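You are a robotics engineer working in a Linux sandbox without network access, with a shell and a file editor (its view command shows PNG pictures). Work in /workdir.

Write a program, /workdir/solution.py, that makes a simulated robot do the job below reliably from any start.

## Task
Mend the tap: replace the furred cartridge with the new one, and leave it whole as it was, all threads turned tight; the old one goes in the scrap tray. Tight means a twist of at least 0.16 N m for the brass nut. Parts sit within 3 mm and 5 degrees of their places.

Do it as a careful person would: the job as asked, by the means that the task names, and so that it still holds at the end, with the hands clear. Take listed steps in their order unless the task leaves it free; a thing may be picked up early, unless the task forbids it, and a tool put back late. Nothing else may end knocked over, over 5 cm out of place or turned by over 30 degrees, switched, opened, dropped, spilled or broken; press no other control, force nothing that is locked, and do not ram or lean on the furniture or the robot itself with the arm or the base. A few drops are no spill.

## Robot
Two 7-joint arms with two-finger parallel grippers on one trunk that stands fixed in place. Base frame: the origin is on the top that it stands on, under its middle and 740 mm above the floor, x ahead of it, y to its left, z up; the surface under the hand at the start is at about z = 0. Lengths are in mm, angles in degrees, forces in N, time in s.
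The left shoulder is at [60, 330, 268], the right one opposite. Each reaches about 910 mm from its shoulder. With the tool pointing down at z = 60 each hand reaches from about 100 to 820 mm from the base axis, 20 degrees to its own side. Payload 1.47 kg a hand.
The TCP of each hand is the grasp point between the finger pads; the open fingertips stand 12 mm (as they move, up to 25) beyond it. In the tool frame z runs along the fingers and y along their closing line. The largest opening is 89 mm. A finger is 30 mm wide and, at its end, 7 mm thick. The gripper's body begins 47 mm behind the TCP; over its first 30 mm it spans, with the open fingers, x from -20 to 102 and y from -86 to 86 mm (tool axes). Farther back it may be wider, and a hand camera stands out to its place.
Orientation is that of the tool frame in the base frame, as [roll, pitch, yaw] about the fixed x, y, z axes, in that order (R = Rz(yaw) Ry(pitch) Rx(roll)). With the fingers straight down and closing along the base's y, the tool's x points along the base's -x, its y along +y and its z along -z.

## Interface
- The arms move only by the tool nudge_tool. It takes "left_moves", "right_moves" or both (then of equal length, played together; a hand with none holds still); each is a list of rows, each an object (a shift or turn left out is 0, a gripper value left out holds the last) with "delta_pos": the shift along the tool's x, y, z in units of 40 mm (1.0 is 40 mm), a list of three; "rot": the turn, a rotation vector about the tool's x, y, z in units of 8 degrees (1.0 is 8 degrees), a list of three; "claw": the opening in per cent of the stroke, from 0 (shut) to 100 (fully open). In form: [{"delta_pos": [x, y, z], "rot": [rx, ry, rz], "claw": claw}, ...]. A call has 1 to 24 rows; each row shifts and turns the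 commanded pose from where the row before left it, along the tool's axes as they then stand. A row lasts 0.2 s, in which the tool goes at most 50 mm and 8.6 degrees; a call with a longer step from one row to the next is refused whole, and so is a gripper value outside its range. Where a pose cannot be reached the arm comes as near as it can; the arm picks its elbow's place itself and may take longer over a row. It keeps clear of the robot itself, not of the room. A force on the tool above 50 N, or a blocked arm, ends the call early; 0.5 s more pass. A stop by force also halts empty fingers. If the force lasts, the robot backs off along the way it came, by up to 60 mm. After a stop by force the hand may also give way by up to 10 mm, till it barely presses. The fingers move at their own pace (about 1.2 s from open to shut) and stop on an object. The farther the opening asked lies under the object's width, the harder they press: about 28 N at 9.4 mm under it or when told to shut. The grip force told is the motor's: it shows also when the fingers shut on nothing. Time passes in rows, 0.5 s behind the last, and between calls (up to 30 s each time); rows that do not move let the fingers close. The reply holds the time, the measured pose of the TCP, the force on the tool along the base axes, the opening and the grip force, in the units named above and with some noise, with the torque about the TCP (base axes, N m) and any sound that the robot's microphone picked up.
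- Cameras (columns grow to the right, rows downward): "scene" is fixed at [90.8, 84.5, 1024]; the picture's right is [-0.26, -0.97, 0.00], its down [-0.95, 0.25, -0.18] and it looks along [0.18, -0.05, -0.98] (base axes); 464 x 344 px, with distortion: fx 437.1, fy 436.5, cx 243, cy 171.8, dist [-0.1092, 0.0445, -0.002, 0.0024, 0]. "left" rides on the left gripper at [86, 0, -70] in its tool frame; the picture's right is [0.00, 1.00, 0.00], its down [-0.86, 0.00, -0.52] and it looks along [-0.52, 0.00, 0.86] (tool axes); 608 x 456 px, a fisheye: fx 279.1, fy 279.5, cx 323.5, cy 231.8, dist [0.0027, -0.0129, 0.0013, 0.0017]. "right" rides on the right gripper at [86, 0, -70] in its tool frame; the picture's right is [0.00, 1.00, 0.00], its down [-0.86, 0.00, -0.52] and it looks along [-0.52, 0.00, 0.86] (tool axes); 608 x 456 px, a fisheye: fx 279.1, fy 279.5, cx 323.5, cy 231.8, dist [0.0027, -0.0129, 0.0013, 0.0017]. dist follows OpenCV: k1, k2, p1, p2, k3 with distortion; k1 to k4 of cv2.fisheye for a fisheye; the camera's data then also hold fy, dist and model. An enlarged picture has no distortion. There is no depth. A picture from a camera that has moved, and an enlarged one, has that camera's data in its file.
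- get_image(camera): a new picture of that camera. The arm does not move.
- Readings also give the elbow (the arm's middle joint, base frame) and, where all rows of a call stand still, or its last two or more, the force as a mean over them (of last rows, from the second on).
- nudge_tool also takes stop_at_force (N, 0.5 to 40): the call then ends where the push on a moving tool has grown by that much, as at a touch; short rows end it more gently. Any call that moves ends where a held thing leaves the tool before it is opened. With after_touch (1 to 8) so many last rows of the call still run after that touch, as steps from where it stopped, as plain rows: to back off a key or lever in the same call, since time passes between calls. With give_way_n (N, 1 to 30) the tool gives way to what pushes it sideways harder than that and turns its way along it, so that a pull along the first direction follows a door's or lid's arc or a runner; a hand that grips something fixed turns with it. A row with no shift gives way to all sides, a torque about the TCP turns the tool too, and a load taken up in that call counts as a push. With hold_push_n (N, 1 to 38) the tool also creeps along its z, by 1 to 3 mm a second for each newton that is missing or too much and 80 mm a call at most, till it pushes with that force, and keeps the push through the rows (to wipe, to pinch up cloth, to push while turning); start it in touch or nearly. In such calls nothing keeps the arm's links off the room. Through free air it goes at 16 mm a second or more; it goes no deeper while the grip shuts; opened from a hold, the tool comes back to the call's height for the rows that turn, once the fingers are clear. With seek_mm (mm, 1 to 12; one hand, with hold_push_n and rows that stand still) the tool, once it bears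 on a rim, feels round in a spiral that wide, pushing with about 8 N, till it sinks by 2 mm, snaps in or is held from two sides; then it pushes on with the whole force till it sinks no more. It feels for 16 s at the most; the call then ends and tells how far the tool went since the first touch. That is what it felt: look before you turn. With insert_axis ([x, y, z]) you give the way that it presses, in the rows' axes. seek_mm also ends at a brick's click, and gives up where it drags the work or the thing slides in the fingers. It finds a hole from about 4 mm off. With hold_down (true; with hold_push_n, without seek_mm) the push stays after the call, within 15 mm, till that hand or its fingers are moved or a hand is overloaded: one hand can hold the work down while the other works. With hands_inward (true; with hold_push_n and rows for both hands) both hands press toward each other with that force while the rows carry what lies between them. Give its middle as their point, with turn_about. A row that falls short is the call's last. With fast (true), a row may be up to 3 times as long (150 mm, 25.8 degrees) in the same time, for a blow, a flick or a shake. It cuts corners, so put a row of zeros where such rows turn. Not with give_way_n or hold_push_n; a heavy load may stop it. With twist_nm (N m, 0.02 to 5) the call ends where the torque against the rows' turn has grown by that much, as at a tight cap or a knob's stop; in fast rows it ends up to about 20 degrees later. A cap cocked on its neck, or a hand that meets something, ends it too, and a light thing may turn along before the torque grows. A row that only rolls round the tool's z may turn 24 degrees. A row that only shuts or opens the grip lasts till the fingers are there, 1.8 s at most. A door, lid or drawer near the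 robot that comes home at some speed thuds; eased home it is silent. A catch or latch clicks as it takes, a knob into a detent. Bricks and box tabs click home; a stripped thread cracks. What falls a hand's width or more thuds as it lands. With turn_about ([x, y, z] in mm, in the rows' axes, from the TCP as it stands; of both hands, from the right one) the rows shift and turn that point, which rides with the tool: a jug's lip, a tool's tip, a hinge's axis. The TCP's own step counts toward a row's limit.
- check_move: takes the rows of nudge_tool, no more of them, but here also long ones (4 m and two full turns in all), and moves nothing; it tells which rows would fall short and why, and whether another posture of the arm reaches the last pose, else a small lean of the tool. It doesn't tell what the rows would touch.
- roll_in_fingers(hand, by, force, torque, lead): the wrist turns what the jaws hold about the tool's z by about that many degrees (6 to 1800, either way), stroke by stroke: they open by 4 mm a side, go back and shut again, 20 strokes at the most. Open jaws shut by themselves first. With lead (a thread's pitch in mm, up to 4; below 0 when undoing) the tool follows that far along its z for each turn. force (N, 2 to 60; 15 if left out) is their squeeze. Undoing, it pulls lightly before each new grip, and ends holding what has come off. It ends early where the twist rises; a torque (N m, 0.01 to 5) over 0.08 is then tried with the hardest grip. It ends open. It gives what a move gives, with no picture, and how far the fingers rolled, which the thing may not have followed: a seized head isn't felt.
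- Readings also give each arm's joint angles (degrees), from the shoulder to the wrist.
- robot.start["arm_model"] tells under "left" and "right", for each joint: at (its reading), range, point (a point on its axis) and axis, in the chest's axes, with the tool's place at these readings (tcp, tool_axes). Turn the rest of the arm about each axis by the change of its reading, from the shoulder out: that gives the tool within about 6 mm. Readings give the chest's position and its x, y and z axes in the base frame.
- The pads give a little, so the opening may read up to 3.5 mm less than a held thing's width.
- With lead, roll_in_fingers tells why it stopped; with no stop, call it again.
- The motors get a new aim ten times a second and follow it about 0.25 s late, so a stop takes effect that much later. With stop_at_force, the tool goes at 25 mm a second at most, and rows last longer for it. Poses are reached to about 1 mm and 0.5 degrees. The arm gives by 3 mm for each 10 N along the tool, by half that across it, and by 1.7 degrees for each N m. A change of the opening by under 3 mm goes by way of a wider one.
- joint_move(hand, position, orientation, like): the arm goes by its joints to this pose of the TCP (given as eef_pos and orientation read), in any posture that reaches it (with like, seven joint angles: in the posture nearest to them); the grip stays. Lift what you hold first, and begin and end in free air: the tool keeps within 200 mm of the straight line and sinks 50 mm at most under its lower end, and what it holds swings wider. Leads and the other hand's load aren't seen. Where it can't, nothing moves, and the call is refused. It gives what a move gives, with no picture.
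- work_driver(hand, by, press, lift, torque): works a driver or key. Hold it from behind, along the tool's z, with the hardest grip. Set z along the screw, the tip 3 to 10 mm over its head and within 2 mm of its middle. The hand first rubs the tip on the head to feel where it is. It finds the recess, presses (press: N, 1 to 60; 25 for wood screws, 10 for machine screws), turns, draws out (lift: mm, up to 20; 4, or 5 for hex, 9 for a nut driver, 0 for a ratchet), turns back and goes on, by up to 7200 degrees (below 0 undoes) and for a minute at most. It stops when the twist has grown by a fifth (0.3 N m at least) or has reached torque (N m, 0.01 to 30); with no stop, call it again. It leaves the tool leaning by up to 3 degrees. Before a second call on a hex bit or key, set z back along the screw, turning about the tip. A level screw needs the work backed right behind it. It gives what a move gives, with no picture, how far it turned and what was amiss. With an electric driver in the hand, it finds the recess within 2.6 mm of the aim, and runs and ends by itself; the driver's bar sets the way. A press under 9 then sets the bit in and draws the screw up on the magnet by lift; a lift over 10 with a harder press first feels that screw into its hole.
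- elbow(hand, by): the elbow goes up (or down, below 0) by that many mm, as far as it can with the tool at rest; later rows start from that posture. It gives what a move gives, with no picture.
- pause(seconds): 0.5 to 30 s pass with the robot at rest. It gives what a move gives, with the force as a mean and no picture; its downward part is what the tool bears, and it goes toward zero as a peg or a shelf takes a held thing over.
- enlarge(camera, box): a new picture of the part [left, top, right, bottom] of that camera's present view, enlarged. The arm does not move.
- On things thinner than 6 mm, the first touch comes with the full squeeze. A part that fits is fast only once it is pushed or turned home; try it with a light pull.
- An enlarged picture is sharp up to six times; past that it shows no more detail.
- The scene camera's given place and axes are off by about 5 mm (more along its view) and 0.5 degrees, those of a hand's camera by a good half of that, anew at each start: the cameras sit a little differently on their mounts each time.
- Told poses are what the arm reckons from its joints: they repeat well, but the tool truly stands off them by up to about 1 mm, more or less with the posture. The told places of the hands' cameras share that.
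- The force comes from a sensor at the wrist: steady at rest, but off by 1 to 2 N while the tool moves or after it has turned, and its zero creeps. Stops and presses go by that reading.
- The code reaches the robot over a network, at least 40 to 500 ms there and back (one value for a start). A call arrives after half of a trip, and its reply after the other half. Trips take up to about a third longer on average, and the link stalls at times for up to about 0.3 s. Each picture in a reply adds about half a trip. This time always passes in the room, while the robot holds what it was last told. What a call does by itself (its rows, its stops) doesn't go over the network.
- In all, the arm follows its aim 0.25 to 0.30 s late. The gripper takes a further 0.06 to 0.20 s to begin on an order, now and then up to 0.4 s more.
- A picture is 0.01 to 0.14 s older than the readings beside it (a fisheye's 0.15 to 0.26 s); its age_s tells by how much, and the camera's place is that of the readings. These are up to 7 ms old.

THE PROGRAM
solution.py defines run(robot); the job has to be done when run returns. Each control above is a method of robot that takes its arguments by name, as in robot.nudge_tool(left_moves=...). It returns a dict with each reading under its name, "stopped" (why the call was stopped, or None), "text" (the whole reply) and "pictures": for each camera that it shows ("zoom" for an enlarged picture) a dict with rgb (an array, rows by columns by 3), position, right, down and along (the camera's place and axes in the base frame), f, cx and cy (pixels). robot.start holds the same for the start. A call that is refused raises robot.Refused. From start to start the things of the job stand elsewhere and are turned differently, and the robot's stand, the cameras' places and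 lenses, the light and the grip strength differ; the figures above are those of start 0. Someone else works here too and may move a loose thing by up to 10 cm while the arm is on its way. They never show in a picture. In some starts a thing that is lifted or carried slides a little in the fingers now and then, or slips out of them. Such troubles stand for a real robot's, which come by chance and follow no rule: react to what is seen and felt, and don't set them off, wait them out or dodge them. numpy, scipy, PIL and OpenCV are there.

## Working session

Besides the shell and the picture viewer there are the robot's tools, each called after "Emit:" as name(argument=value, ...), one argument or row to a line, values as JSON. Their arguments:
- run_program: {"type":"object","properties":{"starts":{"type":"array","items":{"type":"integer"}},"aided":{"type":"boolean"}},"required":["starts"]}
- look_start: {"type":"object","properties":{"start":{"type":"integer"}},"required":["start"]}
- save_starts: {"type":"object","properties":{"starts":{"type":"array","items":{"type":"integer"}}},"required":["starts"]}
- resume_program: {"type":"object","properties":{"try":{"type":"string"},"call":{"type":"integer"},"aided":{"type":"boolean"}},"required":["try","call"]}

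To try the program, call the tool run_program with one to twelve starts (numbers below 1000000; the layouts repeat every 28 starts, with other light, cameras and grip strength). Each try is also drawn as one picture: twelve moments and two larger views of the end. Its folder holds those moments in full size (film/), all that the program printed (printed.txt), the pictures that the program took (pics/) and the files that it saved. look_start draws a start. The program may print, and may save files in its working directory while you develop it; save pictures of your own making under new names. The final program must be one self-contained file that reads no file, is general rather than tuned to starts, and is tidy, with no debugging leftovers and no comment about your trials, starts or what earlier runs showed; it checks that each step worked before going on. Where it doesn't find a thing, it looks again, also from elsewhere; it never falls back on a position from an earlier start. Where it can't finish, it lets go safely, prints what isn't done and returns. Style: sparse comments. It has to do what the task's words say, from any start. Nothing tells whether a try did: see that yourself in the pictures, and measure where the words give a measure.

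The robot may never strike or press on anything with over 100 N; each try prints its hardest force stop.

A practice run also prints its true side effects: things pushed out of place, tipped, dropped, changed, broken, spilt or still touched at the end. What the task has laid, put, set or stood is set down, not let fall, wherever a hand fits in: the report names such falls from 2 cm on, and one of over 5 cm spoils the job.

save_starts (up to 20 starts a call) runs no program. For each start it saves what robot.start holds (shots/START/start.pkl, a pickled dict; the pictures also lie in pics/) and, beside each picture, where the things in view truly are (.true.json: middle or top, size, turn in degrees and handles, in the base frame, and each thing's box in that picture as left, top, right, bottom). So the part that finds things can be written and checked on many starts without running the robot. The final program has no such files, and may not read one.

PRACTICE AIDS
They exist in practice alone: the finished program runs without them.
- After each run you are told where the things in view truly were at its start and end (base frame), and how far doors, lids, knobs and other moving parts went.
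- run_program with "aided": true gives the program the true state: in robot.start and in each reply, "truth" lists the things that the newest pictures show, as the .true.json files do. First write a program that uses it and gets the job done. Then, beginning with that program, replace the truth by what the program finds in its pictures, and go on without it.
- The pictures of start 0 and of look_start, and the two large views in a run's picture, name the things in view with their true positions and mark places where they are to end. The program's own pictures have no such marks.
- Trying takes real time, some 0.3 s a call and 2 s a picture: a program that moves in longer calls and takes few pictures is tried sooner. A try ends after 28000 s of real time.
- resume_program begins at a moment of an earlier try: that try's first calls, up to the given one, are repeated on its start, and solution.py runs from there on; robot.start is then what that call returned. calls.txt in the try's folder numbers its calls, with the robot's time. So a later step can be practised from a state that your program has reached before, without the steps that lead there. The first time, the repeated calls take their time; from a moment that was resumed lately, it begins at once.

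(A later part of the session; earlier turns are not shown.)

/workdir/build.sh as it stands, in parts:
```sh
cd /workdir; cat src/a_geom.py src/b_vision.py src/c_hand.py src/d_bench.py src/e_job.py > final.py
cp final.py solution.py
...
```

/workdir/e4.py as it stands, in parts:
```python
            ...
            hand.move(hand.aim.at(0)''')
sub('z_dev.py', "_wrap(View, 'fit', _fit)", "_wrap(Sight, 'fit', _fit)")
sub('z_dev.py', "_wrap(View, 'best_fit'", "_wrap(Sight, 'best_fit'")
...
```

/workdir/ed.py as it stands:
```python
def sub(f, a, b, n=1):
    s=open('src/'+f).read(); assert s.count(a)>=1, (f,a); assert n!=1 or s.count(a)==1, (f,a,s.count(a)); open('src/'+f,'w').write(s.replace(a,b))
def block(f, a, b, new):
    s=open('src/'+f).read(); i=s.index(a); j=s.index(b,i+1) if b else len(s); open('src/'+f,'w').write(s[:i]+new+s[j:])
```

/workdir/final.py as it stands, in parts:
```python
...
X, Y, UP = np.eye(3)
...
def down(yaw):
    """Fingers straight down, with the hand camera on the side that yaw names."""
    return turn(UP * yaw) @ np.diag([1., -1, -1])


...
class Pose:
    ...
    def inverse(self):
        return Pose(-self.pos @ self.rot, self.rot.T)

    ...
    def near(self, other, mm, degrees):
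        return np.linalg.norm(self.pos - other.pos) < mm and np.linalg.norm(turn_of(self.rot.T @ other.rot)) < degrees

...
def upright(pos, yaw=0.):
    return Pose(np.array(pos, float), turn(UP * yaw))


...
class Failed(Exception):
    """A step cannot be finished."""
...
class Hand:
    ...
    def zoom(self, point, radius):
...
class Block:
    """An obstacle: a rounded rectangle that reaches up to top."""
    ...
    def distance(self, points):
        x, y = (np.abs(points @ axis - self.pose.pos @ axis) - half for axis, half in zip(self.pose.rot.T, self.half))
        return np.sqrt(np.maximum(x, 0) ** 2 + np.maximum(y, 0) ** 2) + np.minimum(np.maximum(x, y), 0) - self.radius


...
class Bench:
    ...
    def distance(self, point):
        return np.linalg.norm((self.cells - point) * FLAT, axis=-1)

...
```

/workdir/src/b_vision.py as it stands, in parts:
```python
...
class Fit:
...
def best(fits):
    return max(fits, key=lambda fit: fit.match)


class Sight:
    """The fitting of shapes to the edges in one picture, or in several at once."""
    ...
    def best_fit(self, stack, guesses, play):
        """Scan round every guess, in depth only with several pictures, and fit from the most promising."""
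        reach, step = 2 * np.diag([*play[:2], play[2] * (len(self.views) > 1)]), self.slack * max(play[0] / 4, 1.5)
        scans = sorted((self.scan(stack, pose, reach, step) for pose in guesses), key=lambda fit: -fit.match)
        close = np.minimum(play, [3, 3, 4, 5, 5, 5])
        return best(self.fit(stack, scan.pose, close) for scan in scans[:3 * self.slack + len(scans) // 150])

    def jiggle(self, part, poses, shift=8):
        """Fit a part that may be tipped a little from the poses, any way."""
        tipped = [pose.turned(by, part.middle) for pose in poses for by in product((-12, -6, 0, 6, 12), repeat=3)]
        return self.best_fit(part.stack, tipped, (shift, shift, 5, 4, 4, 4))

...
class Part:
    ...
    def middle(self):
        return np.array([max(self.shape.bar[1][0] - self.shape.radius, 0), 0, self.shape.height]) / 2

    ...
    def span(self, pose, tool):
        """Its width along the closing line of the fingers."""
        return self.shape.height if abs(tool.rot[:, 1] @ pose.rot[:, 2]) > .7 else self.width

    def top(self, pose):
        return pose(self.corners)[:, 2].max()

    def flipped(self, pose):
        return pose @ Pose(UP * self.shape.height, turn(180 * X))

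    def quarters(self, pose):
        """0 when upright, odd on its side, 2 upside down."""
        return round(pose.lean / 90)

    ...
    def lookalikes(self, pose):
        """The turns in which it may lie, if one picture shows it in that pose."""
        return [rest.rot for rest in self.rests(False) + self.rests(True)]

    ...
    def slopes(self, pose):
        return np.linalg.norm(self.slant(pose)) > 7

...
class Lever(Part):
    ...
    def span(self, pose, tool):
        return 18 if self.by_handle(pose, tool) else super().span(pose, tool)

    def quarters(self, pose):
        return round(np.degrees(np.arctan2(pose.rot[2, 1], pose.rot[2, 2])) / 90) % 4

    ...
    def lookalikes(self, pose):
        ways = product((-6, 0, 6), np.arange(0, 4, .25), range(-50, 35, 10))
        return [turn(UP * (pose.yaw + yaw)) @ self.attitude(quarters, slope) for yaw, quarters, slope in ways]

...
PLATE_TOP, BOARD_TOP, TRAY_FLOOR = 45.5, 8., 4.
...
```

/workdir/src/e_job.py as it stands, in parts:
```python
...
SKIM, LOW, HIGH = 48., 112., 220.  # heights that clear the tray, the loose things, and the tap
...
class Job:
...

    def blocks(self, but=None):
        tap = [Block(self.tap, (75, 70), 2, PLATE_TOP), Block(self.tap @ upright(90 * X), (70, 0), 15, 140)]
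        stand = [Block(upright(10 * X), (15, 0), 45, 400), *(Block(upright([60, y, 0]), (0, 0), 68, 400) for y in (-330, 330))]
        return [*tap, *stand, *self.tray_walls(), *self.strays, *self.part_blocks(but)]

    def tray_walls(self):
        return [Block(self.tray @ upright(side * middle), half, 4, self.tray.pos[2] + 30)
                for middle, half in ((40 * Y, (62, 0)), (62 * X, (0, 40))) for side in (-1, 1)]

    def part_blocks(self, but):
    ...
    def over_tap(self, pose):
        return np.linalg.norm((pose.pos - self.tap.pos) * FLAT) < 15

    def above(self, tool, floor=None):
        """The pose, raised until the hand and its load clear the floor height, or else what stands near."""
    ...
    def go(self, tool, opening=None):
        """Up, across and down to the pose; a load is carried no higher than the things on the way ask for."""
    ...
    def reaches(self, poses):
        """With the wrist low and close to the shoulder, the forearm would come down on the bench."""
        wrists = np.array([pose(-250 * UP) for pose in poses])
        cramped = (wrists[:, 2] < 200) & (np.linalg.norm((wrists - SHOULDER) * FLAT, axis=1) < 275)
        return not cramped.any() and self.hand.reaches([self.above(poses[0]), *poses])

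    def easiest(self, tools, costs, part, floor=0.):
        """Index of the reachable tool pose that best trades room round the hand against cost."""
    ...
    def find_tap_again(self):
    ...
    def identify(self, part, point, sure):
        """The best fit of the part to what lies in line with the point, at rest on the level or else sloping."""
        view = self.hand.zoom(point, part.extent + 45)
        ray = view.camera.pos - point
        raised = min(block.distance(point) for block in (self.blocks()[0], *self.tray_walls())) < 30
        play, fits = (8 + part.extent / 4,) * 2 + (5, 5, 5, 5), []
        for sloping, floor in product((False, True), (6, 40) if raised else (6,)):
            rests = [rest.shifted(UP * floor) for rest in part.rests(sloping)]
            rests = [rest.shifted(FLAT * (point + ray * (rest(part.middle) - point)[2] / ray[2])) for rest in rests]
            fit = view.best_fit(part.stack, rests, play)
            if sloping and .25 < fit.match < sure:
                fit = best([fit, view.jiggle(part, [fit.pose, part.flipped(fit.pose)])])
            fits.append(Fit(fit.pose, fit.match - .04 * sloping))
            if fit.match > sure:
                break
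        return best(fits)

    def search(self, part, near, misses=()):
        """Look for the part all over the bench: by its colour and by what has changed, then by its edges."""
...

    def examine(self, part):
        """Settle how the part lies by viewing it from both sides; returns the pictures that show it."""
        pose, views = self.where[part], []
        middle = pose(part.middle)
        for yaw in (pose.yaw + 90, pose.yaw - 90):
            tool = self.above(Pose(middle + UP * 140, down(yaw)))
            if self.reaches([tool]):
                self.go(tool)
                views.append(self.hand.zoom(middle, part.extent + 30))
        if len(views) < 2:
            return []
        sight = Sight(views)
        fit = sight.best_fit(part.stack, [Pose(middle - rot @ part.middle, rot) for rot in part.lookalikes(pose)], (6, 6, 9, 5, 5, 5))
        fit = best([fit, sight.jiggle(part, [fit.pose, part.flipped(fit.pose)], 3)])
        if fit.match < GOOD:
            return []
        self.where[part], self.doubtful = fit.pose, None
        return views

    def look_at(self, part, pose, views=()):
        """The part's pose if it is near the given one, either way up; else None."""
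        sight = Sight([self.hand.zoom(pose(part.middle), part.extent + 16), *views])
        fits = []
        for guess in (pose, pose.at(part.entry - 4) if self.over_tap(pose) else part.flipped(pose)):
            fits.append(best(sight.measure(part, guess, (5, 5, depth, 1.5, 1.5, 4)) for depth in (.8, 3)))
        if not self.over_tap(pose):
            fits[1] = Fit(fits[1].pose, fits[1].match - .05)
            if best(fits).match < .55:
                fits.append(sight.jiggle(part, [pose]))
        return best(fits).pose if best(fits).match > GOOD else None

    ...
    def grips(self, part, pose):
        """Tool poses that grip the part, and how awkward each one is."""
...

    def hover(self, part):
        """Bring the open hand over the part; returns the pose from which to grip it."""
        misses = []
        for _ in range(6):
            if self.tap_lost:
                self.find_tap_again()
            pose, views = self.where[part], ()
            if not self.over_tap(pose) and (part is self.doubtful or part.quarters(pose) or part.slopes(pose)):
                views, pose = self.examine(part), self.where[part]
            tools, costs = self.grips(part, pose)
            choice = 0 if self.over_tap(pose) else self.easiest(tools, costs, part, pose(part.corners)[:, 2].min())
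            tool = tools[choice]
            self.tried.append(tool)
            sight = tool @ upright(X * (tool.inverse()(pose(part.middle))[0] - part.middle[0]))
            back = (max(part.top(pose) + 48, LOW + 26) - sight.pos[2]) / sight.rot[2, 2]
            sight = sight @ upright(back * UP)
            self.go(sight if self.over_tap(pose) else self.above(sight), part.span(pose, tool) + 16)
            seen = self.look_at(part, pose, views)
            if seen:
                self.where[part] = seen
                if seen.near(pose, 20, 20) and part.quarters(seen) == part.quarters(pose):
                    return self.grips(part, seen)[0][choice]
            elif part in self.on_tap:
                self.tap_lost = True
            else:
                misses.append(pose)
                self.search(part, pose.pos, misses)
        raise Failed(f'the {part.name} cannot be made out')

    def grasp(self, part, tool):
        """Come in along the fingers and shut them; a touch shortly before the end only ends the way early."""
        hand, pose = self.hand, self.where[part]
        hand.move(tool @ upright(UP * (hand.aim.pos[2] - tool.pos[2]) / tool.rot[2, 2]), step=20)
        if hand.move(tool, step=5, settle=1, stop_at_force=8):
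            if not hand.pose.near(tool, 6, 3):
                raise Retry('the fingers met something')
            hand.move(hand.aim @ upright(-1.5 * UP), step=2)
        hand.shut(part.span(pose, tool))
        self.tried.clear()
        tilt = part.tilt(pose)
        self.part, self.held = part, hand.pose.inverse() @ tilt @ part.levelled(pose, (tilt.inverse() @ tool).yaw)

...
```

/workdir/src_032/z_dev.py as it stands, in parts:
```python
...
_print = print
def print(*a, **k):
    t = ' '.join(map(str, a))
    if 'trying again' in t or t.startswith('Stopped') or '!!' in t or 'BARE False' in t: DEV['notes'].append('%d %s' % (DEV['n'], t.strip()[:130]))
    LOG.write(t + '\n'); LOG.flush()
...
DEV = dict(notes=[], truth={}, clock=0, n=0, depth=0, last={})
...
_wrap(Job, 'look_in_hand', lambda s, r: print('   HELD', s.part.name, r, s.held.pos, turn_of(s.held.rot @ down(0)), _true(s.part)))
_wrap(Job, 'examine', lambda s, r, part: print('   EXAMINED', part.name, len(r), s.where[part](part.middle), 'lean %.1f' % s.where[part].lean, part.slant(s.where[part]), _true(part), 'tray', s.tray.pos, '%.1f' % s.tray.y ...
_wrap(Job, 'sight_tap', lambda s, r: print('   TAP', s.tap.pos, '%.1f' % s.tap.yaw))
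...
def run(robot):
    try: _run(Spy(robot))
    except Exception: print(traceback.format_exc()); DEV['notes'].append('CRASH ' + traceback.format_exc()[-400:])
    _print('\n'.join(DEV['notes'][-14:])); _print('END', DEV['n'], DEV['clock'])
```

View /workdir/v/a.png

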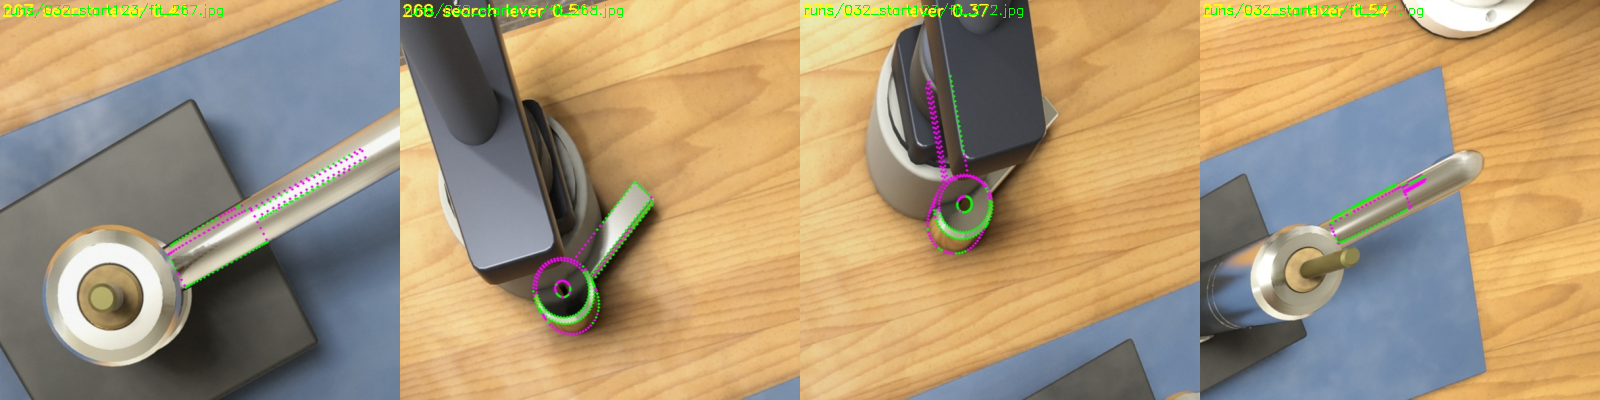

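```bash
cd /workdir && cat > e7.py <<'EOF'
from ed import *
sub('e_job.py', '''    def blocks(self, but=None):
        tap = [Block(self.tap, (75, 70), 2, PLATE_TOP), Block(self.tap @ upright(90 * X), (70, 0), 15, 140)]
        stand = [Block(upright(10 * X), (15, 0), 45, 400), *(Block(upright([60, y, 0]), (0, 0), 68, 400) for y in (-330, 330))]
        return [*tap, *stand, *self.tray_walls(), *self.strays, *self.part_blocks(but)]
''', '''    def blocks(self, but=None):
        return [self.plate(), self.spout(), *STAND, *self.tray_walls(), *self.strays, *self.part_blocks(but)]

    def plate(self):
        return Block(self.tap, (75, 70), 2, PLATE_TOP)

    def spout(self):
        return Block(self.tap @ upright(90 * X), (70, 0), 15, 140)
''')
sub('e_job.py', '''ASIDE = ''', '''STAND = (Block(upright(10 * X), (15, 0), 45, 400), *(Block(upright([60, y, 0]), (0, 0), 68, 400) for y in (-330, 330)))
ASIDE = ''')
sub('e_job.py', "(self.blocks()[0], *self.tray_walls())", "(self.plate(), *self.tray_walls())")
sub('e_job.py', '''            fits.append(Fit(fit.pose, fit.match - .04 * sloping))
            if fit.match > sure:
''', '''            # The spout can pass for the lever's handle.
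            line = np.linspace(fit.pose(part.middle), view.camera.pos, 60)
            on_spout = (self.spout().distance(line[np.abs(line[:, 2] - 115) < 25]) < 0).any()
            fits.append(Fit(fit.pose, fit.match - .04 * sloping - .2 * on_spout))
            if fits[-1].match > sure:
''')
block('e_job.py', "    def examine(self", "    def look_at(", '''    def views_round(self, part):
        """Pictures of the part from both its sides; none if the arm cannot take both."""
        pose, views = self.where[part], []
        for yaw in (pose.yaw + 90, pose.yaw - 90):
            tool = self.above(Pose(pose(part.middle) + UP * 140, down(yaw)))
            if not self.reaches([tool]):
                return []
            self.go(tool)
            views.append(self.hand.zoom(pose(part.middle), part.extent + 30))
        return views

    def examine(self, part, views):
        """Settle from those pictures how the part lies; returns whether they show it."""
        sight, pose = Sight(views), self.where[part]
        guesses = [Pose(pose(part.middle) - rot @ part.middle, rot) for rot in part.lookalikes(pose)]
        fit = sight.best_fit(part.stack, guesses, (6, 6, 9, 5, 5, 5))
        fit = best([fit, sight.jiggle(part, [fit.pose, part.flipped(fit.pose)], 3)])
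        if fit.match > .4:
            self.where[part], self.doubtful = fit.pose, None
        return fit.match > .4

''')
block('e_job.py', "    def hover(self", "    def grasp(", '''    def approach(self, part):
        """Bring the open hand over the part and look; returns the part's pose, or None, and which grip suits it."""
        pose, views = self.where[part], []
        if not self.over_tap(pose) and (part is self.doubtful or part.quarters(pose) or part.slopes(pose)):
            views = self.views_round(part)
            if views and not self.examine(part, views):
                return None, None
            pose = self.where[part]
        tools, costs = self.grips(part, pose)
        choice = 0 if self.over_tap(pose) else self.easiest(tools, costs, part, pose(part.corners)[:, 2].min())
        tool = tools[choice]
        self.tried.append(tool)
        sight = tool @ upright(X * (tool.inverse()(pose(part.middle))[0] - part.middle[0]))
        back = (max(part.top(pose) + 48, LOW + 26) - sight.pos[2]) / sight.rot[2, 2]
        sight = sight @ upright(back * UP)
        self.go(sight if self.over_tap(pose) else self.above(sight), part.span(pose, tool) + 16)
        return self.look_at(part, pose, views), choice

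    def hover(self, part):
        """Find the part under the open hand; returns the pose from which to grip it."""
        misses = []
        for _ in range(7):
            if self.tap_lost:
                self.find_tap_again()
            seen, choice = self.approach(part)
            pose = self.where[part]
            if seen:
                self.where[part] = seen
                if seen.near(pose, 20, 20) and part.quarters(seen) == part.quarters(pose):
                    return self.grips(part, seen)[0][choice]
            elif part in self.on_tap:
                self.tap_lost = True
            else:
                misses.append(pose)
                self.search(part, pose.pos, misses)
        raise Failed(f'the {part.name} cannot be made out')

''')
sub('z_dev.py', "lambda s, r, part: print('   EXAMINED', part.name, len(r),", "lambda s, r, part, v: print('   EXAMINED', part.name, r,")
sub('z_dev.py', "_print('END', DEV['n'], DEV['clock'])", "import resource; _print('END', DEV['n'], DEV['clock'], 'MB', resource.getrusage(resource.RUSAGE_SELF).ru_maxrss // 1024)")
EOF
python3 e7.py && sh build.sh z_dev.py && rm -f log.txt; W=200 sh show.sh 032_start117 81 150 | grep -v '^ fit' | head -90
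```

```text
1609 solution.py
 81 290.7 r [358.5 9.2 73.1] e [ 33.89 257.17 -0.2 ] yaw 95.1 lean 0.1 F [-0.2 -0.2 -0.2] M [ 0.03 -0.03 0. ] w 49.1 J7 -44 
!! drop park lever [358.5 9.2 73.1]
 82 292.2 r [358.6 9.5 72.8] e [ 33.99 257.47 -0.5 ] yaw 95.1 lean 0.1 F [-0.2 0.1 -0.5] M [-0.02 -0.03 0. ] w 49.1 J7 -44 
 83 294.6 r [358.6 9.5 72.7] e [ 33.99 257.47 -0.6 ] yaw 95.1 lean 0.1 F [ 0. 0.3 -0.4] M [-0.05 0.01 0. ] w 0.0 J7 -44 
lever off 1: it slipped out of the fingers; trying again
## let_go cpu 57
 84 297.0 r [358.6 9.5 72.7] e [0. 0. 0.] yaw 95.1 lean 0.1 F [ 0. 0.2 -0.1] M [-0.04 0.01 0. ] w 59.6 J7 -44 
 85 300.5 r [358.2 9.8 245.5] e [-0.4 0.3 0.16] yaw 95.1 lean 0.1 F [ 0.1 0.2 -0.3] M [-0.03 0.02 0. ] w 59.6 J7 -46 
## search lever cpu 57
 86 304.5 r [330.7 60.2 400.4] e [0.7 0.2 0.4] yaw 165.0 lean 19.9 F [ 0. 0.6 -0.5] M [-0.08 0.02 0.03] w 88.8 J7 -116 
 90 316.2 r [350.9 50.6 225. ] e [-8.66 3.56 68.52] yaw -17.3 lean 13.9 F [-0.5 -0.2 -0.3] M [ 0.04 -0.07 -0.02] w 88.8 J7 61 
 91 320.1 r [358.6 47.5 156.4] e [-0.96 0.46 -0.08] yaw -86.4 lean 0.1 F [ 0.3 0. -0.7] M [0. 0.05 0. ] w 88.8 J7 140 
 94 327.6 r [358.9 46.8 215.9] e [-0.66 -0.24 59.42] yaw 72.9 lean 0.3 F [ 0.2 -0.2 0.2] M [ 0.04 0.03 -0.01] w 88.8 J7 -20 
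 95 331.0 r [358.8 47.1 156.9] e [-0.76 0.06 0.42] yaw 93.7 lean 0.3 F [ 0. -0.2 0. ] M [0.02 0. 0. ] w 88.8 J7 -39 
 EXAMINED lever 2 [357.4 47.91 31.11] lean 10.2 [ 0.26 10.22 -0.08] true [357.0, 46.0, 31.0] yaw 3.0 tilt 10 @331 tray [396. 32. 8.] 180.0 true [398.0, 31.0, 22.0] yaw -91.0 tilt 0 @331
 98 358.0 r [409.9 49.6 139.5] e [-1.11 0.32 -0.37] yaw -176.6 lean 10.2 F [ 0.2 1. -0.1] M [-0.15 0.03 0.03] w 59.6 J7 -134 
 SEEN lever [357.34 47.94 31.12] yaw -176.7 lean 10.1 true [357.0, 46.0, 31.0] yaw 3.0 tilt 10 @358
## take lever cpu 76
100 363.3 r [410. 49.6 139.5] e [-0.97 0.07 -0.28] yaw -176.6 lean 10.2 F [-0.1 0.9 -0.2] M [-0.14 -0.01 0.03] w 59.6 J7 -134 
101 368.9 r [392.9 50.2 41.1] e [-0.48 0.39 0.33] yaw -176.6 lean 10.2 F [0.4 0.2 0. ] M [-0.03 0.06 0. ] w 59.6 J7 -132 
102 375.0 r [392.7 50. 41.3] e [-0.56 0.09 0.45] yaw -176.7 lean 10.2 F [0.2 0.5 1.9] M [-0.15 0.11 0. ] w 46.8 J7 -132 
lever off 1: the fingers did not close on it; trying again
## let_go cpu 76
103 377.0 r [392.8 50.1 40.4] e [-0.46 0.19 -0.45] yaw -176.7 lean 10.1 F [ 0.4 0.1 -0.4] M [-0.01 0.07 0. ] w 54.8 J7 -132 
104 380.7 r [393.1 49.4 247.7] e [-0.16 -0.51 -0.1 ] yaw -176.7 lean 10.1 F [ 0.7 0. -0.3] M [0.01 0.11 0. ] w 54.8 J7 -134 
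106 387.3 r [369.1 48.6 196.4] e [11.76 0.66 25.28] yaw -0.1 lean 10.0 F [-0.2 -1. 0. ] M [ 0.14 -0.01 0. ] w 54.8 J7 43 
107 391.7 r [357.2 48.1 171.1] e [-0.14 0.16 -0.02] yaw -86.8 lean 0.0 F [-0.2 -0.8 -0.2] M [ 0.13 -0.02 0. ] w 54.8 J7 140 
110 399.2 r [357.5 47.9 245.4] e [ 0.16 -0.04 0.1 ] yaw 88.5 lean 0.1 F [-0.1 -1. -0.2] M [0.15 0. 0. ] w 54.8 J7 -36 
111 401.7 r [357.7 47.9 245.3] e [ 0.36 -0.04 0. ] yaw 93.3 lean 0.1 F [-0.3 -0.6 -0.3] M [ 0.1 -0.03 0. ] w 54.8 J7 -40 
 EXAMINED lever 2 [357.07 47.42 31.11] lean 10.2 [-0.21 10.15 -0.04] true [357.0, 45.0, 32.0] yaw 4.0 tilt 10 @402 tray [396. 32. 8.] 180.0 true [401.0, 31.0, 22.0] yaw -87.0 tilt 0 @402
114 428.9 r [410.7 50.3 139.4] e [ 0.17 0.23 -0.32] yaw -176.5 lean 10.0 F [ 0.3 0.2 -0.6] M [-0.03 0.06 0. ] w 34.0 J7 -133 
 SEEN lever [356.98 47.22 31.27] yaw -176.2 lean 10.2 true [357.0, 45.0, 32.0] yaw 4.0 tilt 10 @429
## take lever cpu 96
116 436.3 r [329. 45.5 140. ] e [-0.72 0.01 0.36] yaw -176.2 lean 10.3 F [ 0.2 0.4 -0.1] M [-0.06 0.04 0.01] w 34.0 J7 -131 
117 441.0 r [315. 44.4 57.4] e [ 0.09 -0.02 -0.08] yaw -176.2 lean 10.3 F [ 0.1 0. -0.1] M [0.01 0.01 0. ] w 34.0 J7 -127 
118 442.9 r [315.1 44.4 57.6] e [ 0.17 -0.02 0.14] yaw -176.2 lean 10.3 F [-0.1 -0.4 -0.1] M [ 0.03 -0.02 -0.01] w 18.1 J7 -127 
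## park lever cpu 96
120 448.9 r [ 316.4 -180.3 76.7] e [-0.12 -0.05 0.25] yaw 95.4 lean 0.2 F [-0.3 -1.4 -1.3] M [ 0.27 -0.02 0. ] w 18.1 J7 -76 
 BARE True (array([ 432., -216., 0.]), 62.738192604276705)
122 453.4 r [ 427.7 -170.6 76.5] e [-0.1 -0.4 0.05] yaw 94.9 lean 0.2 F [-0.1 -1.3 -1.4] M [0.26 0. 0. ] w 18.1 J7 -70 
 HELD lever True [-82.26 0.17 29.51] [-0.13 -0.95 0.1 ] true [431.0, -217.0, 58.0] yaw -85.0 tilt 0 @453
124 463.8 r [ 427.3 -167.8 42.9] e [-0.12 0.5 0.03] yaw 95.3 lean 0.9 F [ 0.2 0.1 -0.8] M [0.04 0.03 0. ] w 18.1 J7 -67 
125 467.1 r [ 427.4 -167.7 29.1] e [-0.02 0.6 12.23] yaw 95.3 lean 0.8 F [ 0. -0.2 -0.1] M [ 0.02 -0.02 0.01] w 18.1 J7 -65 FSTOP 11
126 468.8 r [ 427.4 -167.7 29.1] e [0. 0. 0.] yaw 95.3 lean 0.8 F [ 0.1 -0.1 -0.2] M [0.01 0.02 0.01] w 34.0 J7 -65 
128 472.9 r [ 435. -250. 137.9] e [-0.07 -0.85 -0.1 ] yaw 95.2 lean 0.2 F [-0.4 0.3 0.1] M [-0.04 -0.05 0. ] w 60.1 J7 -87 
 SEEN lever [ 431.7 -213.6 8.06] yaw 95.1 lean 0.7 true [431.0, -214.0, 10.0] yaw -85.0 tilt 0 @473
## take lever cpu 103
130 477.2 r [ 434.4 -247. 137.9] e [-0.31 0.31 0. ] yaw 95.2 lean 0.2 F [-0.1 -0.6 -0.1] M [ 0.1 -0.02 0. ] w 60.1 J7 -86 
131 483.1 r [ 434.8 -247.5 24.6] e [ 0.09 -0.19 0.06] yaw 95.2 lean 0.2 F [-0.1 0.3 0.1] M [-0.04 -0.01 0. ] w 60.1 J7 -78 
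132 485.6 r [ 434.9 -247.4 24.7] e [ 0.16 -0.03 0.14] yaw 95.2 lean 0.2 F [-0.5 0.2 0.5] M [-0.08 -0.03 0.01] w 44.1 J7 -77 
## park lever cpu 103
134 490.6 r [ 324.1 -247.9 74.5] e [0.11 0.22 0.54] yaw 95.2 lean 0.2 F [ 0.1 0.3 -0.7] M [-0.05 0.02 0.01] w 44.1 J7 -88 
 BARE True (array([ 432., -204., 0.]), 62.738192604276705)
136 494.7 r [ 434.6 -238.2 74.2] e [-0.65 -0.4 0.24] yaw 95.2 lean 0.2 F [ 0.1 0.3 -1.1] M [-0.05 0.01 0. ] w 44.1 J7 -81 
 HELD lever True [ 0.15 0.46 25.76] [-0.24 -0.89 0.21] true [431.0, -205.0, 59.0] yaw -85.0 tilt 0 @495
138 498.6 r [ 435. -238.1 37.9] e [0.23 0.19 0.14] yaw 95.3 lean 0.6 F [-0.5 0. -0.9] M [ 0. -0.07 0. ] w 44.1 J7 -78 
139 502.5 r [ 435.5 -238.2 24.7] e [ 0.73 0.09 12.94] yaw 95.3 lean 0.6 F [-0.1 0.6 0. ] M [-0.08 -0.03 0.01] w 44.1 J7 -76 FSTOP 11
140 504.3 r [ 435.2 -238.2 24.7] e [-0.3 0. 0. ] yaw 95.3 lean 1.1 F [0.2 0.3 0.1] M [-0.04 0.03 0. ] w 60.5 J7 -77 
142 507.4 r [ 435.4 -238.5 138.5] e [-0.39 -0.78 0.5 ] yaw 95.4 lean 0.4 F [-0.2 0.1 0.1] M [-0.01 -0.03 0. ] w 60.5 J7 -86 
 SEEN lever [ 431.72 -203.86 8.02] yaw 95.0 lean 2.1 true [431.0, -205.0, 10.0] yaw -85.0 tilt 0 @507
## take lever cpu 108
144 512.4 r [ 434.5 -237.7 138.1] e [-0.16 -0.12 -0.4 ] yaw 94.9 lean 0.1 F [0. 0. 0.1] M [0. 0. 0.] w 60.5 J7 -85 
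145 518.4 r [ 434.9 -237.7 25.7] e [ 0.24 -0.12 1.11] yaw 94.8 lean 0.1 F [-0.4 0.1 -0.2] M [-0.01 -0.06 0. ] w 60.5 J7 -75 
146 521.0 r [ 434.9 -237.6 25.9] e [0.16 0.02 0.94] yaw 94.9 lean 0.1 F [-0.5 0. 0.3] M [-0.01 -0.05 0. ] w 44.1 J7 -75 
## mount lever cpu 108
147 525.6 r [353.3 109.2 248.7] e [ 15.24 -62.24 1.59] yaw 94.8 lean 0.4 F [ 0.7 0. -0.7] M [-0.02 0.1 -0.01] w 44.1 J7 -31 
148 527.5 r [344.2 148.9 248.5] e [ 6.14 -22.54 1.39] yaw 94.8 lean 0.4 F [ 0.3 0.3 -0.6] M [-0.04 0.04 0. ] w 49.1 J7 -26 heard: thud
!! drop mount lever [344.2 148.9 248.5]
149 529.1 r [344.1 148.6 248.5] e [ 6.04 -22.84 1.39] yaw 94.8 lean 0.4 F [ 0.5 0.6 -0.4] M [-0.08 0.08 0. ] w 49.1 J7 -26 
150 531.3 r [344.1 148.6 248.4] e [ 6.04 -22.84 1.29] yaw 94.8 lean 0.4 F [ 0.1 0.3 -0.4] M [-0.05 0.01 0. ] w 0.0 J7 -26 
lever on 1: it slipped out of the fingers; trying again
## let_go cpu 108
```

Emit:
run_program(
  starts=[140,141,142,143,144,145,146,147,148,149,152,153],
  aided=true,
)

```text
start 140: the program ran to its end; ended at 529 s after 269 calls; force stops 0; side effects: none; picture: runs/033_start140/film.png
truly, at the start (base frame, mm): mixer tap middle [321.0, 179.0, 72.0], turned -96.0 degrees; new cartridge middle [377.0, -71.0, 50.0], turned 25.0 degrees; chrome shroud middle [316.0, 131.0, 146.0], turned -96.0 degrees; tap lever middle [320.0, 165.0, 181.0], turned -96.0 degrees; lever cap middle [316.0, 131.0, 198.0], turned -96.0 degrees; scrap tray top [267.0, -156.0, 12.0], turned 79.0 degrees; scrap tray middle [267.0, -156.0, 22.0], turned 79.0 degrees; blue work board middle [343.0, 94.0, 4.0], turned -89.0 degrees; mixer tap leaflet middle [612.0, 118.0, 133.0], turned -91.0 degrees
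truly, at the end (base frame, mm): mixer tap middle [322.0, 179.0, 72.0], turned -96.0 degrees; new cartridge middle [317.0, 132.0, 159.0], turned 109.0 degrees; chrome shroud middle [317.0, 132.0, 146.0], turned -96.0 degrees; tap lever middle [320.0, 166.0, 181.0], turned -96.0 degrees; lever cap middle [317.0, 132.0, 198.0], turned -96.0 degrees; furred cartridge middle [267.0, -155.0, 54.0], turned -101.0 degrees; scrap tray top [267.0, -156.0, 12.0], turned 79.0 degrees; blue work board middle [344.0, 94.0, 4.0], turned -89.0 degrees; mixer tap leaflet middle [612.0, 118.0, 133.0], turned -91.0 degrees; scrap tray middle [267.0, -156.0, 22.0], turned 79.0 degrees
46 take off the lever: the hand did not get there; trying again
END 269 529.3 MB 237

start 141: the program ran to its end; ended at 1363 s after 513 calls; force stops 0; side effects: none; picture: runs/033_start141/film.png
truly, at the start (base frame, mm): mixer tap middle [276.0, 178.0, 72.0], turned -104.0 degrees; new cartridge middle [95.0, -58.0, 17.0], turned -88.0 degrees; chrome shroud middle [264.0, 132.0, 146.0], turned -104.0 degrees; tap lever middle [273.0, 165.0, 181.0], turned -104.0 degrees; lever cap middle [264.0, 132.0, 198.0], turned -104.0 degrees; scrap tray top [330.0, -94.0, 12.0], turned -87.0 degrees; mixer tap leaflet middle [564.0, 156.0, 133.0], turned -91.0 degrees; scrap tray middle [330.0, -94.0, 22.0], turned -87.0 degrees; blue work board middle [285.0, 124.0, 4.0], turned -87.0 degrees
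truly, at the end (base frame, mm): mixer tap middle [276.0, 179.0, 72.0], turned -104.0 degrees; new cartridge middle [264.0, 133.0, 159.0], turned -91.0 degrees; chrome shroud middle [264.0, 133.0, 146.0], turned -53.0 degrees; tap lever middle [271.0, 166.0, 181.0], turned -102.0 degrees; lever cap middle [264.0, 133.0, 198.0], turned 87.0 degrees; furred cartridge middle [357.0, -186.0, 49.0], turned -82.0 degrees; scrap tray top [344.0, -157.0, 11.0], turned -95.0 degrees; blue work board middle [285.0, 125.0, 4.0], turned -87.0 degrees; mixer tap leaflet middle [564.0, 156.0, 133.0], turned -91.0 degrees; scrap tray middle [344.0, -158.0, 21.0], turned -95.0 degrees
145 !! moved lever cap [335.0, -204.0, 7.0] [333.0, -213.0, 7.0] 0
145 !! moved scrap tray [330.0, -94.0, 22.0] [346.0, -161.0, 21.0] 7
196 fit the nut: it slipped out of the fingers; trying again
332 !! moved furred cartridge [345.0, -166.0, 53.0] [345.0, -182.0, 52.0] 16
332 fit the cap: the fingers met something; trying again
333 !! moved furred cartridge [345.0, -182.0, 52.0] [344.0, -188.0, 50.0] 14
339 fit the cap: the fingers met something; trying again
346 fit the cap: the fingers met something; trying again
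353 fit the cap: the fingers met something; trying again
360 !! moved furred cartridge [348.0, -186.0, 50.0] [357.0, -187.0, 49.0] 8
360 fit the cap: the fingers met something; trying again
460 fit the cap: the tap is not where it was; trying again
END 513 1362.9 MB 236

start 142: the program ran to its end; ended at 557 s after 248 calls; force stops 0; side effects: none; picture: runs/033_start142/film.png
truly, at the start (base frame, mm): mixer tap middle [318.0, 83.0, 72.0], turned -62.0 degrees; new cartridge middle [261.0, -197.0, 50.0], turned 48.0 degrees; chrome shroud middle [341.0, 41.0, 146.0], turned -62.0 degrees; tap lever middle [325.0, 71.0, 181.0], turned -62.0 degrees; lever cap middle [341.0, 41.0, 198.0], turned -62.0 degrees; scrap tray top [388.0, -137.0, 12.0], turned 74.0 degrees; blue work board middle [325.0, 30.0, 4.0], turned -82.0 degrees; scrap tray middle [388.0, -137.0, 22.0], turned 74.0 degrees; mixer tap leaflet middle [615.0, 30.0, 133.0], turned -90.0 degrees
truly, at the end (base frame, mm): mixer tap middle [318.0, 83.0, 72.0], turned -62.0 degrees; new cartridge middle [340.0, 41.0, 159.0], turned 170.0 degrees; chrome shroud middle [340.0, 41.0, 146.0], turned -63.0 degrees; tap lever middle [324.0, 71.0, 181.0], turned -61.0 degrees; lever cap middle [340.0, 41.0, 198.0], turned 14.0 degrees; furred cartridge middle [387.0, -137.0, 54.0], turned -105.0 degrees; scrap tray top [388.0, -137.0, 12.0], turned 74.0 degrees; blue work board middle [325.0, 30.0, 4.0], turned -82.0 degrees; mixer tap leaflet middle [615.0, 30.0, 133.0], turned -90.0 degrees; scrap tray middle [388.0, -137.0, 22.0], turned 74.0 degrees

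END 248 556.7 MB 236

start 143: the program ran to its end; ended at 579 s after 265 calls; force stops 0; side effects: none; picture: runs/033_start143/film.png
truly, at the start (base frame, mm): mixer tap middle [294.0, 254.0, 72.0], turned -71.0 degrees; new cartridge middle [197.0, -41.0, 50.0], turned 105.0 degrees; chrome shroud middle [309.0, 209.0, 146.0], turned -71.0 degrees; tap lever middle [298.0, 241.0, 181.0], turned -71.0 degrees; lever cap middle [309.0, 209.0, 198.0], turned -71.0 degrees; scrap tray top [329.0, 30.0, 12.0], turned -86.0 degrees; mixer tap leaflet middle [563.0, 272.0, 133.0], turned -90.0 degrees
truly, at the end (base frame, mm): mixer tap middle [294.0, 254.0, 72.0], turned -71.0 degrees; new cartridge middle [309.0, 209.0, 159.0], turned -132.0 degrees; chrome shroud middle [309.0, 209.0, 146.0], turned -72.0 degrees; tap lever middle [298.0, 241.0, 181.0], turned -71.0 degrees; lever cap middle [309.0, 209.0, 198.0], turned -72.0 degrees; furred cartridge middle [329.0, 32.0, 54.0], turned -90.0 degrees; scrap tray top [329.0, 30.0, 12.0], turned -86.0 degrees; blue work board middle [312.0, 194.0, 4.0], turned -92.0 degrees; mixer tap leaflet middle [563.0, 272.0, 133.0], turned -90.0 degrees; scrap tray middle [329.0, 30.0, 22.0], turned -86.0 degrees
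149 !! moved brass nut [373.0, -264.0, 17.0] [314.0, -293.0, 17.0] 0
149 fit the nut: the fingers met something; trying again
END 265 579.3 MB 227

start 144: the program ran to its end; ended at 661 s after 285 calls; force stops 0; side effects: none; picture: runs/033_start144/film.png
truly, at the start (base frame, mm): mixer tap middle [337.0, 124.0, 72.0], turned -71.0 degrees; new cartridge middle [150.0, -64.0, 17.0], turned 93.0 degrees; chrome shroud middle [353.0, 79.0, 146.0], turned -71.0 degrees; tap lever middle [342.0, 111.0, 181.0], turned -71.0 degrees; lever cap middle [353.0, 79.0, 198.0], turned -71.0 degrees; scrap tray top [385.0, -133.0, 12.0], turned -86.0 degrees; scrap tray middle [385.0, -133.0, 22.0], turned -86.0 degrees; blue work board middle [334.0, 84.0, 4.0], turned -86.0 degrees; mixer tap leaflet middle [615.0, 80.0, 133.0], turned -90.0 degrees
truly, at the end (base frame, mm): mixer tap middle [337.0, 124.0, 72.0], turned -71.0 degrees; new cartridge middle [353.0, 79.0, 159.0], turned -15.0 degrees; chrome shroud middle [352.0, 79.0, 146.0], turned -70.0 degrees; tap lever middle [341.0, 111.0, 181.0], turned -70.0 degrees; lever cap middle [353.0, 79.0, 198.0], turned -71.0 degrees; furred cartridge middle [384.0, -133.0, 54.0], turned -86.0 degrees; scrap tray top [385.0, -133.0, 12.0], turned -86.0 degrees; blue work board middle [333.0, 84.0, 4.0], turned -86.0 degrees; mixer tap leaflet middle [615.0, 80.0, 133.0], turned -90.0 degrees; scrap tray middle [385.0, -133.0, 22.0], turned -86.0 degrees

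END 285 660.7 MB 234

start 145: the program ran to its end; ended at 754 s after 376 calls; force stops 0; side effects: none; picture: runs/033_start145/film.png
truly, at the start (base frame, mm): mixer tap middle [379.0, 247.0, 72.0], turned -85.0 degrees; new cartridge middle [230.0, 8.0, 50.0], turned -106.0 degrees; chrome shroud middle [384.0, 200.0, 146.0], turned -85.0 degrees; tap lever middle [381.0, 234.0, 181.0], turned -85.0 degrees; lever cap middle [384.0, 200.0, 198.0], turned -85.0 degrees; scrap tray top [411.0, 30.0, 12.0], turned -92.0 degrees; scrap tray middle [411.0, 30.0, 22.0], turned -92.0 degrees; mixer tap leaflet middle [609.0, 110.0, 133.0], turned -88.0 degrees; blue work board middle [346.0, 151.0, 4.0], turned -87.0 degrees
truly, at the end (base frame, mm): mixer tap middle [380.0, 245.0, 72.0], turned -85.0 degrees; new cartridge middle [385.0, 198.0, 159.0], turned -13.0 degrees; chrome shroud middle [384.0, 198.0, 146.0], turned -94.0 degrees; tap lever middle [382.0, 231.0, 181.0], turned -86.0 degrees; lever cap middle [384.0, 197.0, 198.0], turned -97.0 degrees; furred cartridge middle [413.0, 30.0, 54.0], turned -90.0 degrees; scrap tray top [412.0, 29.0, 12.0], turned -92.0 degrees; blue work board middle [347.0, 150.0, 4.0], turned -87.0 degrees; mixer tap leaflet middle [609.0, 110.0, 133.0], turned -88.0 degrees; scrap tray middle [412.0, 29.0, 22.0], turned -92.0 degrees
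97 take off the nut: it sticks; trying again
245 fit the cap: the tap is not where it was; trying again
268 fit the cap: the tap is not where it was; trying again
291 fit the cap: the tap is not where it was; trying again
314 fit the cap: the tap is not where it was; trying again
337 fit the cap: the tap is not where it was; trying again
END 376 754.1 MB 236

start 146: the program ran to its end; ended at 510 s after 244 calls; force stops 0; side effects: none; picture: runs/033_start146/film.png
truly, at the start (base frame, mm): mixer tap middle [345.0, 151.0, 72.0], turned -88.0 degrees; new cartridge middle [394.0, -85.0, 50.0], turned 176.0 degrees; chrome shroud middle [347.0, 103.0, 146.0], turned -88.0 degrees; tap lever middle [345.0, 137.0, 181.0], turned -88.0 degrees; lever cap middle [347.0, 103.0, 198.0], turned -88.0 degrees; scrap tray top [297.0, -164.0, 12.0], turned 1.0 degrees; blue work board middle [346.0, 50.0, 4.0], turned -91.0 degrees; scrap tray middle [297.0, -164.0, 22.0], turned 1.0 degrees; mixer tap leaflet middle [613.0, 54.0, 133.0], turned -90.0 degrees
truly, at the end (base frame, mm): mixer tap middle [345.0, 151.0, 72.0], turned -88.0 degrees; new cartridge middle [347.0, 104.0, 159.0], turned -153.0 degrees; chrome shroud middle [347.0, 104.0, 146.0], turned -93.0 degrees; tap lever middle [345.0, 138.0, 181.0], turned -87.0 degrees; lever cap middle [347.0, 104.0, 198.0], turned 65.0 degrees; furred cartridge middle [299.0, -164.0, 54.0], turned 6.0 degrees; scrap tray top [297.0, -164.0, 12.0], turned 1.0 degrees; blue work board middle [347.0, 50.0, 4.0], turned -91.0 degrees; mixer tap leaflet middle [613.0, 54.0, 133.0], turned -90.0 degrees; scrap tray middle [297.0, -164.0, 22.0], turned 1.0 degrees

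END 244 510.0 MB 236

start 147: the program ran to its end; ended at 567 s after 247 calls; force stops 0; side effects: none; picture: runs/033_start147/film.png
truly, at the start (base frame, mm): mixer tap middle [279.0, 140.0, 72.0], turned -62.0 degrees; new cartridge middle [182.0, -37.0, 50.0], turned -179.0 degrees; chrome shroud middle [301.0, 98.0, 146.0], turned -62.0 degrees; tap lever middle [286.0, 129.0, 181.0], turned -62.0 degrees; lever cap middle [301.0, 98.0, 198.0], turned -62.0 degrees; scrap tray top [337.0, -123.0, 12.0], turned -87.0 degrees; mixer tap leaflet middle [565.0, 80.0, 133.0], turned -90.0 degrees; scrap tray middle [337.0, -123.0, 22.0], turned -87.0 degrees; blue work board middle [292.0, 95.0, 4.0], turned -87.0 degrees
truly, at the end (base frame, mm): mixer tap middle [279.0, 141.0, 72.0], turned -62.0 degrees; new cartridge middle [301.0, 99.0, 159.0], turned -61.0 degrees; chrome shroud middle [301.0, 99.0, 146.0], turned -75.0 degrees; tap lever middle [285.0, 130.0, 181.0], turned -62.0 degrees; lever cap middle [301.0, 99.0, 198.0], turned 147.0 degrees; furred cartridge middle [336.0, -121.0, 54.0], turned -86.0 degrees; scrap tray top [337.0, -122.0, 12.0], turned -87.0 degrees; blue work board middle [292.0, 96.0, 4.0], turned -87.0 degrees; mixer tap leaflet middle [565.0, 80.0, 133.0], turned -90.0 degrees; scrap tray middle [337.0, -122.0, 22.0], turned -87.0 degrees

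END 247 566.7 MB 235

start 148: the program ran to its end; ended at 588 s after 243 calls; force stops 0; side effects: none; picture: runs/033_start148/film.png
truly, at the start (base frame, mm): mixer tap middle [335.0, 243.0, 72.0], turned -88.0 degrees; new cartridge middle [327.0, 45.0, 50.0], turned -17.0 degrees; chrome shroud middle [337.0, 196.0, 146.0], turned -88.0 degrees; tap lever middle [336.0, 230.0, 181.0], turned -88.0 degrees; lever cap middle [337.0, 196.0, 198.0], turned -88.0 degrees; scrap tray top [215.0, -11.0, 12.0], turned 74.0 degrees; mixer tap leaflet middle [615.0, 130.0, 133.0], turned -90.0 degrees; blue work board middle [336.0, 144.0, 4.0], turned -89.0 degrees; scrap tray middle [215.0, -11.0, 22.0], turned 74.0 degrees
truly, at the end (base frame, mm): mixer tap middle [335.0, 243.0, 72.0], turned -88.0 degrees; new cartridge middle [337.0, 195.0, 159.0], turned 58.0 degrees; chrome shroud middle [337.0, 195.0, 146.0], turned -78.0 degrees; tap lever middle [336.0, 229.0, 181.0], turned -88.0 degrees; lever cap middle [337.0, 195.0, 198.0], turned -88.0 degrees; furred cartridge middle [215.0, -11.0, 54.0], turned -109.0 degrees; scrap tray top [215.0, -12.0, 12.0], turned 74.0 degrees; blue work board middle [336.0, 144.0, 4.0], turned -89.0 degrees; mixer tap leaflet middle [615.0, 130.0, 133.0], turned -90.0 degrees; scrap tray middle [215.0, -12.0, 22.0], turned 74.0 degrees

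END 243 587.6 MB 234

start 149: the program ran to its end; ended at 520 s after 249 calls; force stops 0; side effects: none; picture: runs/033_start149/film.png
truly, at the start (base frame, mm): mixer tap middle [314.0, 140.0, 72.0], turned -94.0 degrees; new cartridge middle [126.0, -88.0, 42.0], turned 49.0 degrees; chrome shroud middle [310.0, 93.0, 146.0], turned -94.0 degrees; tap lever middle [313.0, 127.0, 181.0], turned -94.0 degrees; lever cap middle [310.0, 93.0, 198.0], turned -94.0 degrees; scrap tray top [348.0, -113.0, 12.0], turned -88.0 degrees; scrap tray middle [348.0, -113.0, 22.0], turned -88.0 degrees; blue work board middle [304.0, 105.0, 4.0], turned -88.0 degrees; mixer tap leaflet middle [565.0, 80.0, 133.0], turned -90.0 degrees
truly, at the end (base frame, mm): mixer tap middle [313.0, 140.0, 72.0], turned -94.0 degrees; new cartridge middle [309.0, 93.0, 159.0], turned 135.0 degrees; chrome shroud middle [309.0, 92.0, 146.0], turned -95.0 degrees; tap lever middle [311.0, 127.0, 181.0], turned -94.0 degrees; lever cap middle [310.0, 93.0, 198.0], turned 68.0 degrees; furred cartridge middle [347.0, -113.0, 54.0], turned -91.0 degrees; scrap tray top [348.0, -113.0, 12.0], turned -88.0 degrees; blue work board middle [304.0, 105.0, 4.0], turned -88.0 degrees; mixer tap leaflet middle [565.0, 80.0, 133.0], turned -90.0 degrees; scrap tray middle [348.0, -113.0, 22.0], turned -88.0 degrees

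END 249 519.8 MB 235

start 152: the program ran to its end; ended at 527 s after 242 calls; force stops 0; side effects: none; picture: runs/033_start152/film.png
truly, at the start (base frame, mm): mixer tap middle [369.0, 139.0, 72.0], turned -93.0 degrees; new cartridge middle [212.0, -55.0, 50.0], turned -37.0 degrees; chrome shroud middle [367.0, 92.0, 146.0], turned -93.0 degrees; tap lever middle [369.0, 126.0, 181.0], turned -93.0 degrees; lever cap middle [367.0, 92.0, 198.0], turned -93.0 degrees; scrap tray top [405.0, -78.0, 12.0], turned 43.0 degrees; scrap tray middle [405.0, -78.0, 22.0], turned 43.0 degrees; blue work board middle [338.0, 35.0, 4.0], turned -93.0 degrees; mixer tap leaflet middle [615.0, 30.0, 133.0], turned -90.0 degrees
truly, at the end (base frame, mm): mixer tap middle [369.0, 139.0, 72.0], turned -93.0 degrees; new cartridge middle [367.0, 91.0, 159.0], turned 51.0 degrees; chrome shroud middle [368.0, 92.0, 146.0], turned -93.0 degrees; tap lever middle [369.0, 125.0, 181.0], turned -93.0 degrees; lever cap middle [367.0, 91.0, 198.0], turned -93.0 degrees; furred cartridge middle [408.0, -78.0, 54.0], turned -105.0 degrees; scrap tray top [406.0, -78.0, 12.0], turned 43.0 degrees; blue work board middle [338.0, 35.0, 4.0], turned -93.0 degrees; mixer tap leaflet middle [615.0, 30.0, 133.0], turned -90.0 degrees; scrap tray middle [406.0, -78.0, 22.0], turned 43.0 degrees

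END 242 526.5 MB 235

start 153: the program ran to its end; ended at 578 s after 255 calls; force stops 0; side effects: none; picture: runs/033_start153/film.png
truly, at the start (base frame, mm): mixer tap middle [298.0, 117.0, 72.0], turned -87.0 degrees; new cartridge middle [354.0, -79.0, 50.0], turned 59.0 degrees; chrome shroud middle [301.0, 69.0, 146.0], turned -87.0 degrees; tap lever middle [299.0, 104.0, 181.0], turned -87.0 degrees; lever cap middle [301.0, 69.0, 198.0], turned -87.0 degrees; scrap tray top [237.0, -117.0, 12.0], turned 100.0 degrees; mixer tap leaflet middle [562.0, 67.0, 133.0], turned -91.0 degrees; scrap tray middle [237.0, -117.0, 22.0], turned 100.0 degrees; blue work board middle [286.0, 35.0, 4.0], turned -84.0 degrees
truly, at the end (base frame, mm): mixer tap middle [298.0, 117.0, 72.0], turned -87.0 degrees; new cartridge middle [301.0, 70.0, 159.0], turned 91.0 degrees; chrome shroud middle [300.0, 71.0, 146.0], turned -86.0 degrees; tap lever middle [300.0, 104.0, 181.0], turned -88.0 degrees; lever cap middle [300.0, 70.0, 198.0], turned -41.0 degrees; furred cartridge middle [236.0, -117.0, 54.0], turned -80.0 degrees; scrap tray top [237.0, -117.0, 12.0], turned 100.0 degrees; blue work board middle [285.0, 35.0, 4.0], turned -84.0 degrees; mixer tap leaflet middle [562.0, 67.0, 133.0], turned -91.0 degrees; scrap tray middle [237.0, -117.0, 22.0], turned 100.0 degrees

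END 255 578.0 MB 236
```

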